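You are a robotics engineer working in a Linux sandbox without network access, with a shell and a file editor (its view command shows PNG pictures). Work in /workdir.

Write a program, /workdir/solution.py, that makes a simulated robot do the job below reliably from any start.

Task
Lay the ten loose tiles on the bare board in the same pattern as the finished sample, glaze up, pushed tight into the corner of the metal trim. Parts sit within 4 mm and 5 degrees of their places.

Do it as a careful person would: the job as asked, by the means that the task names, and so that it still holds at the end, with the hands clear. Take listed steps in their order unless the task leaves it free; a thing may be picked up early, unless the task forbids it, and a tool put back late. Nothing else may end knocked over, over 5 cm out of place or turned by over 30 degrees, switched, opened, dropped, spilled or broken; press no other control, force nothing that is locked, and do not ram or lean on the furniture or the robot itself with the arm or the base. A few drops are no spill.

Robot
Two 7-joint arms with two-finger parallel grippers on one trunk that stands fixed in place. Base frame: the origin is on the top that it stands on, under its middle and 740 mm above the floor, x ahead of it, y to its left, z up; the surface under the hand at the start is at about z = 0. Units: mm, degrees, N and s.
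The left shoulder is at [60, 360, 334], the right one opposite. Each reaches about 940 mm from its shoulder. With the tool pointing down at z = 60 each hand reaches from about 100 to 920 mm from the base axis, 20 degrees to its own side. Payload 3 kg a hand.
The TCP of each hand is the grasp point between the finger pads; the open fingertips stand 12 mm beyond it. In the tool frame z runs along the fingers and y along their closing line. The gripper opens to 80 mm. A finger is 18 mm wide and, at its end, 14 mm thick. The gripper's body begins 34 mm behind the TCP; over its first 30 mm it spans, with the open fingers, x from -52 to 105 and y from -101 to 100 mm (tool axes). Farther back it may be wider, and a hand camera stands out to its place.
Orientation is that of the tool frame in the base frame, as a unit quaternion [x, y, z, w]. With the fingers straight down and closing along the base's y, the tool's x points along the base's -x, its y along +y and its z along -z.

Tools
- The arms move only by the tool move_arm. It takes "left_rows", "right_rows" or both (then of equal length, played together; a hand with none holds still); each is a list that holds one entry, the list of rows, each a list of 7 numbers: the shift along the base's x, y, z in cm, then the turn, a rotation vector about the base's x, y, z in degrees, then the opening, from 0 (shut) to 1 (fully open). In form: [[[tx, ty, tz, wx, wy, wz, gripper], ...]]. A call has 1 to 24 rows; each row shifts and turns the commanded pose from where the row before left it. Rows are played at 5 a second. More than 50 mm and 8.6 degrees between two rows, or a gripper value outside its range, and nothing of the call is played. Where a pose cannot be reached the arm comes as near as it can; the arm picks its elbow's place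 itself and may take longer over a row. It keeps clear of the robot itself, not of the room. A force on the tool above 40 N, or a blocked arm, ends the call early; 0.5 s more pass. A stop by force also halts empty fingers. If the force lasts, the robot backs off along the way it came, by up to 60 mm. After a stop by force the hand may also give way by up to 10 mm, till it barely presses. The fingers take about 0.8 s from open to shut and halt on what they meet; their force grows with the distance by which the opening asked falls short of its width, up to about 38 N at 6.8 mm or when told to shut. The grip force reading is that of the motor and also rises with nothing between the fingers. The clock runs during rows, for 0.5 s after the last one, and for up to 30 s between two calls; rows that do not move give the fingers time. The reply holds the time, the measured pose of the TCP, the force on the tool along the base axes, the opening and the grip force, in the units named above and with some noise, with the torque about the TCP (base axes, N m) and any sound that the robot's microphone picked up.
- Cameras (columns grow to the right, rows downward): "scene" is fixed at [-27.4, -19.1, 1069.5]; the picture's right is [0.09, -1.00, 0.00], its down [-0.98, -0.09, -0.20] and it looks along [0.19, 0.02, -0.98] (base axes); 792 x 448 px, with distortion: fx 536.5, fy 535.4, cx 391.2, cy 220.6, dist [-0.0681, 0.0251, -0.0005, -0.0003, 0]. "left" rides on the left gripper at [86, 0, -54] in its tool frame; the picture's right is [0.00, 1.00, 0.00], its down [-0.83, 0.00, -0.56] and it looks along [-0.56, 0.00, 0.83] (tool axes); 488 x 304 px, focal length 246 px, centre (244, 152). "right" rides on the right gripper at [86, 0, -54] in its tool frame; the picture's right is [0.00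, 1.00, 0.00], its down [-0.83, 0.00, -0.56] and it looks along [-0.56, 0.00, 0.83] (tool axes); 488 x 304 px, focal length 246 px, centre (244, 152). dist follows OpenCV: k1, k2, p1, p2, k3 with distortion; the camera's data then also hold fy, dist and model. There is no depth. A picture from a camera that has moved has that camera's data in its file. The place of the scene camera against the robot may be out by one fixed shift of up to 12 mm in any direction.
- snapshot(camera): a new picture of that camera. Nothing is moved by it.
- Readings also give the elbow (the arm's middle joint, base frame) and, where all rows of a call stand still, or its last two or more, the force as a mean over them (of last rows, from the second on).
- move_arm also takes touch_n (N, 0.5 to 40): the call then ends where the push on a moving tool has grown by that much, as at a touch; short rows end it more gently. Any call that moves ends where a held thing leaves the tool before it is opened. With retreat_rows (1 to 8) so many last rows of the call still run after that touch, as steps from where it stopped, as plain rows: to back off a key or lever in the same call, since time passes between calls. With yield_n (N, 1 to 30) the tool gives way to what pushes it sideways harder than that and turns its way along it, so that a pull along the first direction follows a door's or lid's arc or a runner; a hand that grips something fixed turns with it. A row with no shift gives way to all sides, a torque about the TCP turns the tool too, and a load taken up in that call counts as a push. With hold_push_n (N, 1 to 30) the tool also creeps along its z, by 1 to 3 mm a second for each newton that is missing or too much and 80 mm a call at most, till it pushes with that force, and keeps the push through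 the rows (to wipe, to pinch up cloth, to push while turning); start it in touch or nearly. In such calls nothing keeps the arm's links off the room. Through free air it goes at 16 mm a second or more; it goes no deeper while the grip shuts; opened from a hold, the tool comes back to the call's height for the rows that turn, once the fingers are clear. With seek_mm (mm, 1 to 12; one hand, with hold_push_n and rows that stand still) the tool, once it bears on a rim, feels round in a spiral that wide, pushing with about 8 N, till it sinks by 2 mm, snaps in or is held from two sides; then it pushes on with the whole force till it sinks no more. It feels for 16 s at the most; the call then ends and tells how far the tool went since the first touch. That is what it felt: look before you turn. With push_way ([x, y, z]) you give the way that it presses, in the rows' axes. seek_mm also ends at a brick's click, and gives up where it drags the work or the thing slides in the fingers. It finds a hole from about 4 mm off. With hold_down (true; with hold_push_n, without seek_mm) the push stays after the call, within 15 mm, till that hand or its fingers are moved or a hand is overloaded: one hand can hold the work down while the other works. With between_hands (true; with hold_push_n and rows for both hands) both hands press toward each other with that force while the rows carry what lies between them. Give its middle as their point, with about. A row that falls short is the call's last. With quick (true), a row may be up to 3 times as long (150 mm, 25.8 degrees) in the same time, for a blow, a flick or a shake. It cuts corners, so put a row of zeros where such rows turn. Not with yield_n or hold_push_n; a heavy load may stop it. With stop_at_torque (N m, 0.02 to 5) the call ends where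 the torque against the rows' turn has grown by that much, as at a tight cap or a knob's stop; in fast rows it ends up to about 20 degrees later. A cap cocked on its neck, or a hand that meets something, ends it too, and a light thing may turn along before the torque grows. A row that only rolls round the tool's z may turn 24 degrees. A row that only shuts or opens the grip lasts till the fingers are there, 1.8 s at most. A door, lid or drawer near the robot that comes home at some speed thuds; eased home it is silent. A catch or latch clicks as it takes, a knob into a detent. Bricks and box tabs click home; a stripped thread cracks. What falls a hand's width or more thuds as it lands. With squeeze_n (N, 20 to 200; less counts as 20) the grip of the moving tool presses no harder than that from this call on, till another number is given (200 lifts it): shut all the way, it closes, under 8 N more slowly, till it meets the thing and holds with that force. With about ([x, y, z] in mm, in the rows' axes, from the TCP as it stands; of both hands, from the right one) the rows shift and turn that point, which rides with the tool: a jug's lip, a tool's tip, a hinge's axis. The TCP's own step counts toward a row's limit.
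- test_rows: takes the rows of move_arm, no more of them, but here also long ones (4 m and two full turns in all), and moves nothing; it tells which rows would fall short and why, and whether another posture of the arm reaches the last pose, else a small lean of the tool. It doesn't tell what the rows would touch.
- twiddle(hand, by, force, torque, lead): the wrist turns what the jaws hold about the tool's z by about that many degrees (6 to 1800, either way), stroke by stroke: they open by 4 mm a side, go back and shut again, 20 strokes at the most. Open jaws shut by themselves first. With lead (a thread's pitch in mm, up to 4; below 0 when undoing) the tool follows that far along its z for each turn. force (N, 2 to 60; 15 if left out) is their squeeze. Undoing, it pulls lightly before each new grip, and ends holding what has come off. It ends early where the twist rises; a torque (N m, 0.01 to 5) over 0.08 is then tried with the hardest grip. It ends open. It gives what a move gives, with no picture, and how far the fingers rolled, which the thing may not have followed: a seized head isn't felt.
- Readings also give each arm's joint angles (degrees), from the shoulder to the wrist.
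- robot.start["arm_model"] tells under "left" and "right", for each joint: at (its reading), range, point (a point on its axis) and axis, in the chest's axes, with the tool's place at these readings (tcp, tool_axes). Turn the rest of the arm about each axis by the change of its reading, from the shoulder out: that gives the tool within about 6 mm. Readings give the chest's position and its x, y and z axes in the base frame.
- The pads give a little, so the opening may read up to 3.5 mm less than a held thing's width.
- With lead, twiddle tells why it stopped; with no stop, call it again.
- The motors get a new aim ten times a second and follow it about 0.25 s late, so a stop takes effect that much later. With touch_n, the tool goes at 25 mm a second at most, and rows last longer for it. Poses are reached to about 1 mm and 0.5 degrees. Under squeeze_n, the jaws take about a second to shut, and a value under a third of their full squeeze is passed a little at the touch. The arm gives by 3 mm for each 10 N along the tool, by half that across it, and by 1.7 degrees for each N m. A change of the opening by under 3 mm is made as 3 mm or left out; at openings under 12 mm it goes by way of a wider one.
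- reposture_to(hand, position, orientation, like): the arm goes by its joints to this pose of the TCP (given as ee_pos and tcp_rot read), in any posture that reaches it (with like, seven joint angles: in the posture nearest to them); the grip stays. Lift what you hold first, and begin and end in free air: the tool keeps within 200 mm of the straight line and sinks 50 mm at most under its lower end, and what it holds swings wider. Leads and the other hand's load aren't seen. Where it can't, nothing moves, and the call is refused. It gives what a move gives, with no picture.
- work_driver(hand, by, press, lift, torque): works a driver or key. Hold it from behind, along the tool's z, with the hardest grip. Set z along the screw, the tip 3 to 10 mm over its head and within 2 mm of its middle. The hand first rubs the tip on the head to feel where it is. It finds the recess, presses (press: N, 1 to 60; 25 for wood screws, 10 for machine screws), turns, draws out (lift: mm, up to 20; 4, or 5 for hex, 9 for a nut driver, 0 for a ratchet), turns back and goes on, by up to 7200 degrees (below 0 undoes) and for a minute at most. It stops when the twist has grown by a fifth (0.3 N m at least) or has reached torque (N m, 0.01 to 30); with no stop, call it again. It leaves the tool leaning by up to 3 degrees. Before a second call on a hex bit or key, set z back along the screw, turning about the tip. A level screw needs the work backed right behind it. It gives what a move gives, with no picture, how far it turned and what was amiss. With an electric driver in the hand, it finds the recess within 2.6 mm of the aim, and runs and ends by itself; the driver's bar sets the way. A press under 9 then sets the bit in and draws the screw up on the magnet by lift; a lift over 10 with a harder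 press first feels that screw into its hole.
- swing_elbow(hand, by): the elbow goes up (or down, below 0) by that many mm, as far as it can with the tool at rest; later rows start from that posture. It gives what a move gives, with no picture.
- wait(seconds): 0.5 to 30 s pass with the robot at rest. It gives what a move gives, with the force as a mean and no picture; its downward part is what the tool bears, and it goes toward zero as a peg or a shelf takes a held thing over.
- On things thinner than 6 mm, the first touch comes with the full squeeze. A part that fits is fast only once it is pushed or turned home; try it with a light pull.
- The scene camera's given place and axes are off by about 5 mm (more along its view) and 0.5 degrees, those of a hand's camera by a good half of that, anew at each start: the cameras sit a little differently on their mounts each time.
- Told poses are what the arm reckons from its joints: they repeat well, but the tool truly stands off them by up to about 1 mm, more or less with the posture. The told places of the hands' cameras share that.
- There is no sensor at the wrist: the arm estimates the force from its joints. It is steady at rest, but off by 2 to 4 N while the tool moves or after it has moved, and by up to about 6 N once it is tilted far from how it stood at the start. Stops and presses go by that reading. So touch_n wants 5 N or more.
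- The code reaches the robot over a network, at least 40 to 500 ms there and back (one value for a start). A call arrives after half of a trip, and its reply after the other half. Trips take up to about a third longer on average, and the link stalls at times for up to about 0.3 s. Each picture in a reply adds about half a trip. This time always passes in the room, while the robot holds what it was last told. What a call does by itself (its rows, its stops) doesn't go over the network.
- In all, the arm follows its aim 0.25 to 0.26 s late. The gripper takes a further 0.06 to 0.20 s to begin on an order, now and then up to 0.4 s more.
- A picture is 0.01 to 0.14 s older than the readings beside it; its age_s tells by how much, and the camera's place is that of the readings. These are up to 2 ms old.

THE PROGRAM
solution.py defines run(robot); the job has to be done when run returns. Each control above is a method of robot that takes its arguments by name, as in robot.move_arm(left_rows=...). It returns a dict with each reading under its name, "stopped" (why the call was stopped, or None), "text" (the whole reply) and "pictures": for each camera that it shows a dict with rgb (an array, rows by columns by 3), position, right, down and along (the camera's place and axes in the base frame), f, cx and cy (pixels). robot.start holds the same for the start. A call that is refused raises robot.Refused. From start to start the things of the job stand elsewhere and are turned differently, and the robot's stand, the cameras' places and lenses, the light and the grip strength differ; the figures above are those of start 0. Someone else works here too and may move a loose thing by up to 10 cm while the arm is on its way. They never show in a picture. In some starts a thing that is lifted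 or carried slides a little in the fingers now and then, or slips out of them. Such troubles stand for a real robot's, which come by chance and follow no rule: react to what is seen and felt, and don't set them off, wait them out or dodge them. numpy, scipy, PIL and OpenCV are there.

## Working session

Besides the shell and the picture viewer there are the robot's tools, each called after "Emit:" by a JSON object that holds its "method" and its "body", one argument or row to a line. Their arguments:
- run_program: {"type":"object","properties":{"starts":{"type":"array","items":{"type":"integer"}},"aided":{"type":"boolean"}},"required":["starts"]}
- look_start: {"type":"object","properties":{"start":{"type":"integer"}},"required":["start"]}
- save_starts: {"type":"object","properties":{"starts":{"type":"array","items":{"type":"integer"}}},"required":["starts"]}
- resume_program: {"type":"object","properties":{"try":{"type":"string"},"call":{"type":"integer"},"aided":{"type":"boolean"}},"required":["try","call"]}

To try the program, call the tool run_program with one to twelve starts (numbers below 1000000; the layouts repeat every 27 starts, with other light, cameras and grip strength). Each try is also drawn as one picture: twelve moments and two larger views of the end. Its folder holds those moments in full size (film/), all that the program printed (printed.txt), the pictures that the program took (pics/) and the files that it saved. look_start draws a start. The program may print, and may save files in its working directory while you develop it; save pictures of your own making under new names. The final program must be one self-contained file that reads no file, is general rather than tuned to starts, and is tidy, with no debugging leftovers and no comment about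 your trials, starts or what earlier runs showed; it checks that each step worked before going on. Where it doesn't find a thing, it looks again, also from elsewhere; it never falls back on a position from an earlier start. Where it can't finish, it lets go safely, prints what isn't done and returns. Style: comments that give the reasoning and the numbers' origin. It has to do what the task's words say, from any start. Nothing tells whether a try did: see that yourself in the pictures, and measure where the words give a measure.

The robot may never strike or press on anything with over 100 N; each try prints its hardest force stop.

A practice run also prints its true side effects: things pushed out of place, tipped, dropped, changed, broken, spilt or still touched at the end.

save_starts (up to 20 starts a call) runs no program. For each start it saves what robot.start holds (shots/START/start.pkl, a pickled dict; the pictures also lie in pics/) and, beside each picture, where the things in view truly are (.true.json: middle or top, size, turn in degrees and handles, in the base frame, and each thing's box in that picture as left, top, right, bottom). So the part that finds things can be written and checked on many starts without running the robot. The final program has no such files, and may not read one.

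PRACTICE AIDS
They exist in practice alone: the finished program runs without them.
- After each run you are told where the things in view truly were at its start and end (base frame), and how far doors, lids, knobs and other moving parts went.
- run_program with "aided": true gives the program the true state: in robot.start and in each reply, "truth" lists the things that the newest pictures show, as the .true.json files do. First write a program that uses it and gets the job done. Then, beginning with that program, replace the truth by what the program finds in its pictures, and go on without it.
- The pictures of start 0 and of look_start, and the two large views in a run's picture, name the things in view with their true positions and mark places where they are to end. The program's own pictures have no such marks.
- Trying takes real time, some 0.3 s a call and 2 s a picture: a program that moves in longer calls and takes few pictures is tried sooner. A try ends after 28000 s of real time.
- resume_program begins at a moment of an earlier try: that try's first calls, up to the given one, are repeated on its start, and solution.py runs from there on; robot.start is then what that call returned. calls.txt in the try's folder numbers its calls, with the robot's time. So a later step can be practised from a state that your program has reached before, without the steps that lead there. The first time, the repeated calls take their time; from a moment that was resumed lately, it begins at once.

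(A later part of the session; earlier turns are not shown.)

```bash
        self.stroke(stance, self.eyes.board_correction)
        gaps = self.misfit(tile, place)[0] * (np.arange(2) != axis)
        tile.pose = self.scene.board.pose @ shift(*gaps) @ place.pose

    def push_home(self, tile, place):
        """Pushes from both open sides, the long way first, until the tile is seen to lie tight."""
        for attempt in range(4):
            gaps, twist = self.misfit(tile, place)
            for axis in np.argsort(-gaps):
                if gaps[axis] > SNUG / 2 or abs(twist) > SNUG:
                    self.push(tile, place, axis, OVERSHOOT + 0.7 * attempt)
            self.eyes.inspect([tile], 1 + (attempt > 0))
            gaps, twist = self.misfit(tile, place)
            if max(*np.abs(gaps), abs(twist) / 1.5) < SNUG * (1 + attempt / 2):
                self.scene.loose.remove(tile)
                self.scene.laid.append(tile)
                return
        raise Trouble(f"the {tile} doesn't go home")

    def lay_next(self):
        """One step toward filling the next place."""
        place, strays = self.eyes.places[len(self.scene.laid)], self.scene.strays()
        if len(strays) == 1 and self.can_be_pushed(strays[0], place):
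            self.push_home(strays[0], place)
            return
        tiles = strays or [tile for tile in self.scene.loose if tile.colour == place.colour]
        transfer = len(strays) < 2 and self.planner.fetch(
            [tile for tile in tiles if tile.colour == place.colour], place)
        if transfer:
            self.carry(transfer)
            return
        # Either a neighbour of the board keeps the fingers out, or the tile needs a fresh grip.
        near = box(self.scene.board.pose @ shift(*place.pose[:2, 3]), (-30, -30, 0), (110, 110, TRIM_TOP))
        neighbours = [tile for tile in self.scene.loose if box_gaps(tile.balls(), [near]).min() < 0]
        if not any(self.clear_away(tile, [near]) for tile in strays or neighbours + tiles):
            raise Trouble(f"no hand can bring a {place} to its place")

    # ----- the board

    def slide_board(self, goal):
        """One stride toward a pose. Tells whether there was one to make."""
        scene = self.scene
        move = (inverse(scene.board.pose @ BOARD_MIDDLE) @ goal @ BOARD_MIDDLE)[:2, 3]
        for axis in np.argsort(-np.abs(move)):
            distance = move[axis] / max(1, np.ceil(abs(move[axis]) / (STRIDE + 5)))
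            stance = abs(distance) > 12 and self.planner.board_push(scene, axis, distance)
            if stance:
                self.stroke(stance, self.eyes.board_correction)
                scene.move_board(scene.board.pose @ shift(*np.roll((distance, 0), axis)))
                self.eyes.inspect([])
                return True
        return False

    def make_room(self):
        way = [self.scene.board.pose] + self.outward
        tiles = self.planner.in_the_way(way)
        if tiles:
            reserved = self.planner.track(self.homeward[::-1] + self.outward[-1:], 40)
            if not any(self.clear_away(tile, reserved) for tile in tiles):
                raise Trouble(f"the {tiles[0]} can't be taken out of the board's way")
        elif not self.slide_board(self.outward[0]):
            self.outward.pop(0)

    def check_all(self):
        """Measures every tile, and pushes once more on each row that has a gap."""
        laid, places = self.scene.laid, self.eyes.places
        self.eyes.inspect(laid, 3)
        pushes = set()
        for tile, place in zip(laid, places):
            gaps, twist = self.misfit(tile, place)
            for axis in np.flatnonzero((gaps > 2 * SNUG) | (abs(twist) > 3 * SNUG)):
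                in_line = [index for index, other in enumerate(places) if np.ptp(np.sign(
                    other.corners()[:, 1 - axis] - place.pose[1 - axis, 3] + 5))]
                pushes.add((max(in_line), axis))
        for index, axis in pushes:
            self.push(laid[index], places[index], axis, OVERSHOOT + 1)
        if pushes:
            raise Trouble("a laid tile had come loose")
        self.checked = True

    # ----- the whole

    def step(self):
        """Does the next thing that is due."""
        scene, places = self.scene, self.eyes.places
        if self.outward is None:
            self.eyes.get_to_know()
            spot = self.planner.working_spot(self.eyes.places)
            poses = spot.poses if spot else [scene.board.pose]
            self.outward, self.homeward = poses[1:], poses[-2::-1] or poses
        elif self.eyes.missing():
            self.eyes.take_stock((scene.board.pose @ BOARD_MIDDLE)[:3, 3])
        elif self.outward:
            self.make_room()
        elif len(scene.laid) < len(places):
            self.lay_next()
        elif self.homeward:
            if not self.slide_board(self.homeward[0]):
                self.homeward.pop(0)
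        else:
            self.check_all()

    def free_hand(self):
        """Puts back what the working hand holds, or failing that lowers it, and lifts the hand."""
        body, arm = self.body, self.body.stance.arm

        def lift():
            if arm.pose[2, 3] < HOVER + FINGER_TIP:
                body.glide(arm, [above(arm.pose, HOVER + FINGER_TIP + 3 - arm.pose[2, 3])])

        if self.carrying and arm.width > PITCH - 8:
            with contextlib.suppress(Trouble):
                lift()
                space = body.spaces()[body.arms.index(arm)]
                stance = put_stance(space, self.carrying.tile, self.carrying.grip)
                if stance:
                    self.put_down(stance)
        if self.carrying and arm.width > PITCH - 8:
            with contextlib.suppress(Trouble):
                body.glide(arm, [above(arm.pose, self.carrying.grip[2, 3] - arm.pose[2, 3])], touch=GENTLY)
        self.carrying = None
        if arm.width > arm.opening + 5:
            body.glide(arm, [min(arm.width + 9, FULL_OPENING)])
        lift()

    def begin(self):
        for arm in self.body.arms:
            view = self.body.snap(arm, self.body.robot.start["pictures"][arm.name])
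            fit([view], [], list, (12, 2), arms=[arm])
            # A hand may start right beside the easel; straight up is the one way known to be free.
            with contextlib.suppress(Trouble):
                self.body.glide(arm, [above(arm.pose, TALLEST + 80 - arm.pose[2, 3])])

    def work(self):
        troubles, shaken = 0, False
        while not self.checked and troubles < MOST_TROUBLES:
            try:
                if shaken and self.outward is not None:
                    point = self.body.stance.arm.pose[:3, 3] * (1, 1, 0)
                    self.free_hand()
                    self.eyes.take_stock(point)
                shaken = False
                self.step()
            except Trouble as trouble:
                print(f"Looking again: {trouble}.")
                troubles, shaken = troubles + 1, True
                if self.body.stance:
                    self.body.stance.arm.letdowns.append(self.body.stance.tools[0])

    def finish(self):
        with contextlib.suppress(Trouble):
            if self.body.stance:
                self.free_hand()
            for arm in self.body.arms:
                self.body.park(arm)
        if self.checked:
            print("Done: all tiles lie tight in the sample's pattern.")
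        else:
            print(f"Not done: {len(self.scene.laid)} tiles are laid.")


def run(robot):
    job = Job(robot)
    try:
        job.begin()
        job.work()
    finally:
        job.finish()
E
sed -i 's/^import copy/import contextlib\nimport copy/' src/00_head.py
cat > dev/trace.py <<'E'


# ---- development trace
import pickle as _pk, time as _tm, functools as _ft
_LOG=open('log.txt','w'); _VIEWS=[]; _T={'t':0,'calls':0,'truth':None,'cpu':0}
np.set_printoptions(precision=1,suppress=True,linewidth=200)
def _log(*a): _LOG.write(f"[{_T['calls']} {_T['t']:.0f}s] "+' '.join(map(str,a))+'\n'); _LOG.flush()
def _p(P): return np.round([*P[:3,3],yaw_of(P),tilt_of(P)],1)
def _st(s): return s and f"{s.arm.name[0]}{_p(s.tools[-1]@inverse(FINGERS_DOWN))}c{s.cost:.1f}"
def _wrap(cls,name,fmt):
    f=getattr(cls,name)
    def g(*a,**k):
        t=_tm.process_time(); r=f(*a,**k); s=fmt(r,*a,**k)
        if s is not None: _log(name,s,'(%.0fs)'%(_tm.process_time()-t) if _tm.process_time()-t>2 else '')
        return r
    setattr(cls,name,g)
_tr=lambda r,*a,**k: f"{r.tile} {_st(r.pick)} -> {_st(r.put)} grip {r.grip[0,3]:.0f} cost {r.cost:.1f}" if r else 'None'
_wrap(Planner,'fetch',_tr); _wrap(Planner,'aside',_tr); _wrap(Planner,'dislodge',lambda r,s,t:f"{t} {_st(r)}")
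_wrap(Planner,'working_spot',lambda r,*a: str(r and ([_p(p@BOARD_MIDDLE)[[0,1,3]] for p in r.poses],round(r.cost,1))))
_wrap(Job,'stroke',lambda r,s,st,c:f"{_st(st)} F {_T.get('push')}")
_wrap(Eyes,'correction',lambda r,s,v,t,*a:f"{t} {(r@v.tool-v.tool)[:2,3]} {yaw_of(r):.1f} q{_T['q']}")
_wrap(Eyes,'get_to_know',lambda r,s:f"easel {_p(s.scene.easel.pose)} board {_p(s.scene.board.pose@BOARD_MIDDLE)} missing {s.missing()} clutter {[(p[:2,3].round().tolist(),(2*h).round().tolist()) for p,h in s.scene.clutter]}")
_wrap(Eyes,'take_stock',lambda r,s,p:f"board {_p(s.scene.board.pose@BOARD_MIDDLE)} "+' '.join(t.colour[0]+str(_p(t.pose).round().astype(int)) for t in s.scene.loose))
_wrap(Eyes,'inspect',lambda r,s,tiles,*a:f"board {_p(s.scene.board.pose@BOARD_MIDDLE)[[0,1,3]]} q{_T['q']} "+' '.join(str(np.r_[_T['job'].misfit(t,s.places[s.scene.laid.index(t) if t in s.scene.laid else len(s.scene.laid)])]) for t in tiles))
_fit=fit
def fit(views,things,*a,**k):
    before=[t.pose for t in things]; r=_fit(views,things,*a,**k); _T['q']=np.round(r,2).tolist()
    if len(a)>2 and len(views)==1: _log('in hand',np.r_[step_between(np.eye(4),inverse(before[0])@things[0].pose)],_T['q'])
    return r
_snap=Body.snap
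def _snap2(s,arm,picture=None):
    r=None if picture else s.robot.snapshot(camera=arm.name); picture=picture or r['pictures'][arm.name]
    sc=s.scene
    _VIEWS.append(dict(tag=str(_T['calls']),hand=arm.name,pic=dict(picture),Q={x.name:x.posture for x in s.arms},pose=arm.pose,width=arm.width,mount=arm.mount,truth=r and r.get('truth'),
        scene=dict(board=sc.board and sc.board.pose,easel=sc.easel and sc.easel.pose,loose=[(t.colour,t.pose) for t in sc.loose],laid=[(t.colour,t.pose) for t in sc.laid],table=sc.table,clutter=sc.clutter)))
    return _snap(s,arm,picture)
Body.snap=_snap2
class _R:
    def __init__(s,r): s.r=r; s.start=r.start; s.Refused=r.Refused
    def __getattr__(s,n):
        def f(**k):
            _T['calls']+=1; r=getattr(s.r,n)(**k); _T['t']=r.get('time_s',_T['t'])
            h=k.get('hand') or ('left' if 'left_rows' in k else 'right')
            if k.get('touch_n')==FIRMLY: _T['push']=np.round(np.subtract(r[h+'_wrist_force'],_T['f']),1)
            if h+'_wrist_force' in r: _T['f']=r[h+'_wrist_force']
            if r.get('stopped') or 'fall short' in r['text'] or 'out of reach' in r['text'] or 'thud' in r['text']: _log(n,'|',' '.join(l for l in r['text'].split('\n') if not l.startswith(('left_','right_','chest','time_s')))[:260])
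            return r
        return f
_print=print
def print(*a): _log('PRINT',*a); _print(*[str(x)[:110] for x in a])
_init=Job.__init__
def _init2(s,r): _init(s,r); _T['job']=s
Job.__init__=_init2
MOST_TROUBLES=8
_run=run
def run(robot):
    t=_tm.time()
    try: _run(_R(robot))
    finally:
        _log('real %.0f cpu %.0f'%(_tm.time()-t,_tm.process_time()))
        _pk.dump(dict(start={k:v for k,v in robot.start.items() if k!='pictures'},log=_VIEWS,things=robot.start.get('truth') or []),open('data.pkl','wb'))
E
cat > dev/build.sh <<'E'
#!/bin/sh
cd /workdir; cat src/[0-9]*.py dev/trace.py > solution.py; python3 -m pyflakes solution.py 2>/dev/null | head; python3 -c "compile(open('solution.py').read(),'s','exec')"
E
chmod +x dev/build.sh; dev/build.sh; wc -l solution.py; df -h /workdir | tail -1; du -sh runs
```

```text
2030 solution.py
/dev/vda        252G  2.1G   80G   3% /
601M	runs
```

Emit:
{"method": "run_program", "body": {
  "starts": [147],
  "aided": true
}}

```text
start 147: the program ran to its end; ended at 489 s after 298 calls; force stops 0; side effects: none; picture: runs/014_start147/film.png
truly, at the start (base frame, mm): bare backer board middle [291.0, -106.0, 12.0], turned -94.0 degrees; yellow square tile middle [487.0, -374.0, 6.0], turned -40.0 degrees; white oblong tile middle [352.0, 66.0, 6.0], turned -12.0 degrees; white oblong tile middle [304.0, -408.0, 6.0], turned -12.0 degrees; blue square tile middle [466.0, 153.0, 6.0], turned -150.0 degrees; blue square tile middle [169.0, -520.0, 6.0], turned 161.0 degrees; green oblong tile middle [189.0, 269.0, 6.0], turned -179.0 degrees; green oblong tile middle [346.0, -284.0, 6.0], turned -8.0 degrees; green oblong tile middle [182.0, 101.0, 6.0], turned 167.0 degrees; yellow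 square tile middle [294.0, 245.0, 6.0], turned 81.0 degrees; white oblong tile middle [100.0, -181.0, 6.0], turned 86.0 degrees; tile sample middle [593.0, -117.0, 127.0], turned -104.0 degrees
truly, at the end (base frame, mm): bare backer board middle [291.0, -106.0, 12.0], turned -94.0 degrees; yellow square tile middle [570.0, -385.0, 6.0], turned -38.0 degrees; white oblong tile middle [356.0, 66.0, 6.0], turned -11.0 degrees; white oblong tile middle [304.0, -408.0, 6.0], turned -12.0 degrees; blue square tile middle [466.0, 153.0, 6.0], turned -150.0 degrees; blue square tile middle [169.0, -520.0, 6.0], turned 161.0 degrees; green oblong tile middle [189.0, 269.0, 6.0], turned -179.0 degrees; green oblong tile middle [346.0, -284.0, 6.0], turned -8.0 degrees; green oblong tile middle [182.0, 101.0, 6.0], turned 167.0 degrees; yellow square tile middle [376.0, -32.0, 19.0], turned 176.0 degrees; white oblong tile middle [100.0, -181.0, 6.0], turned 86.0 degrees
Looking again: stopped in row 2 (right hand): the force on the tool changed by as much as was asked; the comma
Looking again: the yellow square tile isn't where it was.
Looking again: stopped in row 2 (right hand): the force on the tool changed by as much as was asked; the comma
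Looking again: stopped in row 2 (right hand): the force on the tool changed by as much as was asked; the comma
Looking again: stopped in row 2 (right hand): the force on the tool changed by as much as was asked; the comma
Looking again: stopped in row 2 (right hand): the force on the tool changed by as much as was asked; the comma
Looking again: stopped in row 3 (right hand): the force on the tool changed by as much as was asked; the comma
Looking again: stopped in row 2 (right hand): the force on the tool changed by as much as was asked; the comma
Not done: 1 tiles are laid.
```

```bash
cd /workdir; wc -l src/*.py dev/*.py; cat runs/014_start147/log.txt | head -100; ls runs/014_start147
```

```text
    91 src/00_head.py
   188 src/10_things.py
   185 src/20_arm.py
   231 src/30_plan.py
   215 src/40_see.py
   216 src/45_find.py
   101 src/50_move.py
   103 src/55_ways.py
   144 src/58_look.py
   495 src/60_job.py
    67 dev/base.py
    31 dev/cam.py
    45 dev/collect.py
    52 dev/data.py
    12 dev/mont.py
    61 dev/trace.py
  2237 total
[57 102s] get_to_know easel [ 592.8 -117.4    0.   -14.     0. ] board [ 290.  -106.2    0.   176.3    0. ] missing [] clutter [([288.0, -1038.0], [426.0, 558.0, 362.0]), ([249.0, -798.0], [64.0, 82.0, 102.0]), ([270.0, -705.0], [90.0, 96.0, 122.0]), ([339.0, -771.0], [84.0, 96.0, 122.0]), ([372.0, -681.0], [38.0, 56.0, 62.0]), ([423.0, -792.0], [44.0, 74.0, 82.0]), ([561.0, -1161.0], [350.0, 182.0, 232.0]), ([636.0, 447.0], [160.0, 70.0, 132.0])] (12s)
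[57 102s] working_spot ([array([ 290. , -106.2,  176.3])], np.float64(0.2)) 
[57 102s] fetch yellow square tile r[293.7 245.2  14.   81.1   0. ]c0.0 -> r[367.9 -53.6  26.  176.3   0. ]c0.0 grip 0 cost 0.8 
[65 125s] correction yellow square tile [-0.5  0.4] -0.1 q[1.0] 
[71 135s] in hand [ 3.5  0.5 -1.2 -1.  -3.  -1. ] [1.0]
[71 135s] correction board [0.5 0.2] 0.0 q[0.92] 
[73 138s] move_arm | right joints allow a turn about the tool's z of: [300.0, -120.0] stopped in row 2 (right hand): the force on the tool changed by as much as was asked; the commanded pose now lies on the row's line, as far along as the tool got
[73 138s] PRINT Looking again: stopped in row 2 (right hand): the force on the tool changed by as much as was asked; the commanded pose now lies on the row's line, as far along as the tool got.
[76 143s] in hand [ 7.  -0.5 -0.6  1.9 -1.2  2.2] [0.64]
[88 162s] take_stock board [ 290.6 -106.2    0.   176.4    0. ] g[182 102   0 166   0] g[189 269   0   1   0] w[ 100 -180    0   86    0] g[ 346 -284    0  172    0] w[352  67   0 168   0] w[ 304 -407    0  169    0] b[ 166 -522    0   70    0] b[465 154   0  30   0] y[ 486 -373    0   50    0] y[294 245   0  81   0] 
[88 162s] fetch yellow square tile r[ 486.2 -373.    14.    49.9    0. ]c0.0 -> r[368.8 -53.5  26.   -3.6   0. ]c0.0 grip 0 cost 0.0 
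[92 168s] PRINT Looking again: the yellow square tile isn't where it was.
[100 182s] take_stock board [ 290.6 -106.2    0.   176.4    0. ] g[182 102   0 166   0] g[189 269   0   1   0] w[ 100 -180    0   86    0] g[ 346 -284    0  172    0] w[352  67   0 168   0] w[ 304 -408    0  168    0] b[ 166 -522    0   70    0] b[465 154   0  30   0] y[294 245   0  81   0] y[ 573 -382    0   54    0] 
[100 182s] fetch yellow square tile r[293.7 245.2  14.   81.1   0. ]c0.0 -> r[368.8 -53.5  26.   -3.6   0. ]c0.0 grip 0 cost 0.0 
[103 191s] correction yellow square tile [-0.5 -1.8] -2.0 q[0.8] 
[109 200s] in hand [-1.1 -0.1  1.3  0.8  2.8  0.8] [0.93]
[109 200s] correction board [0.5 0. ] -0.3 q[1.0] 
[111 202s] move_arm | right joints allow a turn about the tool's z of: [120.0, -310.0] stopped in row 2 (right hand): the force on the tool changed by as much as was asked; the commanded pose now lies on the row's line, as far along as the tool got
[111 202s] PRINT Looking again: stopped in row 2 (right hand): the force on the tool changed by as much as was asked; the commanded pose now lies on the row's line, as far along as the tool got.
[114 206s] in hand [ 2.1 -0.2 -1.3 -1.5  2.  -1.6] [0.93]
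[126 224s] take_stock board [ 290.8 -106.3    0.   176.4    0. ] g[182 102   0 166   0] g[189 269   0   1   0] w[ 100 -180    0   86    0] g[ 346 -284    0  172    0] w[352  66   0 168   0] w[ 304 -408    0  168    0] b[ 166 -522    0   70    0] b[466 154   0  30   0] y[ 573 -382    0   54    0] y[294 245   0  81   0] 
[126 224s] fetch yellow square tile r[ 572.9 -382.2   14.    53.8    0. ]c0.0 -> r[352.9 -35.3  26.   86.4   0. ]c0.0 grip 0 cost 0.0 
[130 233s] correction yellow square tile [-0.4 -0. ] 0.1 q[0.95] 
[138 247s] in hand [ 3.5  0.5 -1.1 -1.2 -2.5 -1.3] [0.94]
[138 247s] correction board [0.2 1.5] 0.8 q[0.89] 
[140 250s] move_arm | right joints allow a turn about the tool's z of: [200.0, -210.0] stopped in row 2 (right hand): the force on the tool changed by as much as was asked; the commanded pose now lies on the row's line, as far along as the tool got
[140 250s] PRINT Looking again: stopped in row 2 (right hand): the force on the tool changed by as much as was asked; the commanded pose now lies on the row's line, as far along as the tool got.
[145 257s] in hand [ 3.7  0.4 -1.2 -1.1 -3.  -1. ] [0.93]
[158 277s] take_stock board [ 290.8 -106.3    0.   176.4    0. ] g[182 102   0 166   0] g[189 269   0   1   0] w[ 100 -180    0   86    0] g[ 346 -284    0  172    0] w[352  67   0 168   0] w[ 304 -408    0  168    0] b[ 166 -522    0   70    0] b[466 154   0  30   0] y[293 238   0  83   0] y[ 573 -382    0   54    0] 
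[158 277s] fetch yellow square tile r[294.4 250.5  14.   83.1   0. ]c0.0 -> r[353.6 -23.3  26.   86.4   0. ]c0.0 grip 12 cost 0.7 
[161 283s] correction yellow square tile [ 0.2 -0.6] -0.2 q[1.0] 
[167 291s] in hand [ 0.5 -0.2 -0.1 -0.5 -1.3 -0.6] [1.0]
[167 291s] correction board [-0.1 -0.5] -0.1 q[0.89] 
[169 294s] move_arm | right joints allow a turn about the tool's z of: [200.0, -220.0] stopped in row 2 (right hand): the force on the tool changed by as much as was asked; the commanded pose now lies on the row's line, as far along as the tool got
[169 294s] PRINT Looking again: stopped in row 2 (right hand): the force on the tool changed by as much as was asked; the commanded pose now lies on the row's line, as far along as the tool got.
[172 298s] in hand [ 3.7  1.1 -0.5  1.7  3.   2.7] [0.86]
[184 314s] take_stock board [ 290.7 -106.3    0.   176.5    0. ] g[182 102   0 166   0] g[189 269   0   1   0] w[ 100 -180    0   86    0] g[ 346 -284    0  172    0] w[352  67   0 168   0] w[ 304 -408    0  168    0] b[ 166 -522    0   70    0] b[465 154   0  30   0] y[ 573 -382    0   54    0] y[293 235   0  81   0] 
[184 314s] fetch yellow square tile r[294.6 247.2  14.   80.7   0. ]c0.0 -> r[380.9 -54.3  26.   -3.5   0. ]c0.0 grip 12 cost 0.7 
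[187 321s] correction yellow square tile [ 0.4 -0.5] -0.1 q[1.0] 
[193 329s] in hand [ 0.6  0.1  0.5 -0.6 -0.9  0.1] [0.87]
[193 329s] correction board [ 0.1 -0.1] -0.3 q[1.0] 
[195 332s] move_arm | right joints allow a turn about the tool's z of: [120.0, -300.0] stopped in row 2 (right hand): the force on the tool changed by as much as was asked; the commanded pose now lies on the row's line, as far along as the tool got
[195 332s] PRINT Looking again: stopped in row 2 (right hand): the force on the tool changed by as much as was asked; the commanded pose now lies on the row's line, as far along as the tool got.
[198 336s] in hand [ 4.   0.6 -0.2 -0.2  2.9  1.1] [0.86]
[200 339s] move_arm | right joints allow a turn about the tool's z of: [160.0, -230.0] stopped in row 2 (right hand): the force on the tool changed by as much as was asked; the commanded pose now lies on the row's line, as far along as the tool got
[211 355s] take_stock board [ 290.8 -106.4    0.   176.4    0. ] g[182 102   0 166   0] g[189 269   0   1   0] w[ 100 -180    0   86    0] g[ 346 -285    0  172    0] w[352  66   0 168   0] w[ 304 -408    0  168    0] b[ 166 -522    0   70    0] b[466 154   0  30   0] y[ 573 -382    0   54    0] y[293 232   0  80   0] 
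[211 355s] fetch yellow square tile r[ 565.8 -391.9   14.    53.8    0. ]c0.0 -> r[352.1 -47.4  26.   86.4   0. ]c0.0 grip -12 cost 0.7 
[215 364s] correction yellow square tile [-0.8 -2.5] 0.9 q[0.85] 
[224 380s] in hand [ 5.1 -0.5  1.   7.2 -0.3  7.7] [0.88]
[224 380s] correction board [0.2 0.2] -0.1 q[0.89] 
[226 383s] move_arm | right joints allow a turn about the tool's z of: [200.0, -230.0] stopped in row 3 (right hand): the force on the tool changed by as much as was asked; the commanded pose now lies on the row's line, as far along as the tool got
[226 383s] PRINT Looking again: stopped in row 3 (right hand): the force on the tool changed by as much as was asked; the commanded pose now lies on the row's line, as far along as the tool got.
[230 388s] in hand [ 3.5 -0.3 -1.7  1.4 -2.6  1.7] [1.0]
[243 408s] take_stock board [ 290.9 -106.2    0.   176.4    0. ] g[182 102   0 166   0] g[189 269   0   1   0] w[ 100 -180    0   86    0] g[ 346 -284    0  172    0] w[352  67   0 169   0] w[ 304 -408    0  168    0] b[ 166 -522    0   70    0] b[466 154   0  30   0] y[293 232   0  80   0] y[ 573 -382    0   54    0] 
[243 408s] fetch yellow square tile r[291.1 220.   14.   79.9   0. ]c0.0 -> r[380.5 -54.2  26.  176.4   0. ]c0.0 grip -12 cost 0.7 
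[246 414s] correction yellow square tile [ 0.2 -0.4] 0.0 q[1.0] 
[252 424s] in hand [ 2.3  0.1 -0.2 -0.1 -2.1 -0.4] [1.0]
[252 424s] correction board [-0.1 -0.3] 0.0 q[0.95] 
[259 434s] correction board [0.1 0.9] 0.4 q[0.92] 
[264 440s] stroke r[368.1 -64.2  71.   86.4   0. ]c0.0 F [-0.4 -7.9 -0.4] 
[266 444s] correction board [0.4 0.7] -0.0 q[1.0] 
[271 450s] stroke r[342.5 -29.8  71.   -3.6   0. ]c0.0 F [-7.8  0.6 -1. ] 
[273 452s] inspect board [ 291.2 -106.3  176.3] q[0.8] [ 0.1 -1.   0. ] 
[277 456s] inspect board [ 291.2 -105.9  176.4] q[0.84] [-0.5 -0.7 -0.8] 
[277 456s] fetch white oblong tile r[351.9  66.7  14.  168.6   0. ]c0.0 -> r[292.1 -48.4  26.  176.4   0. ]c0.1 grip 0 cost 0.7 
[280 462s] correction white oblong tile [-0.1 -0.1] -0.1 q[1.0] 
[286 470s] in hand [ 0.2  0.1  0.   0.1 -0.6 -0. ] [0.95]
[286 470s] correction board [-0.7 -0. ] 0.1 q[0.71] 
[288 473s] move_arm | right joints allow a turn about the tool's z of: [290.0, -130.0] stopped in row 2 (right hand): the force on the tool changed by as much as was asked; the commanded pose now lies on the row's line, as far along as the tool got
[288 473s] PRINT Looking again: stopped in row 2 (right hand): the force on the tool changed by as much as was asked; the commanded pose now lies on the row's line, as far along as the tool got.
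[291 475s] in hand [ 2.9  0.1 -0.1  0.3 -0.6 -0. ] [0.76]
[298 489s] PRINT Not done: 1 tiles are laid.
[298 489s] real 425 cpu 37
calls.txt
data.pkl
film
film.png
log.txt
pics
printed.txt
solution.py
```

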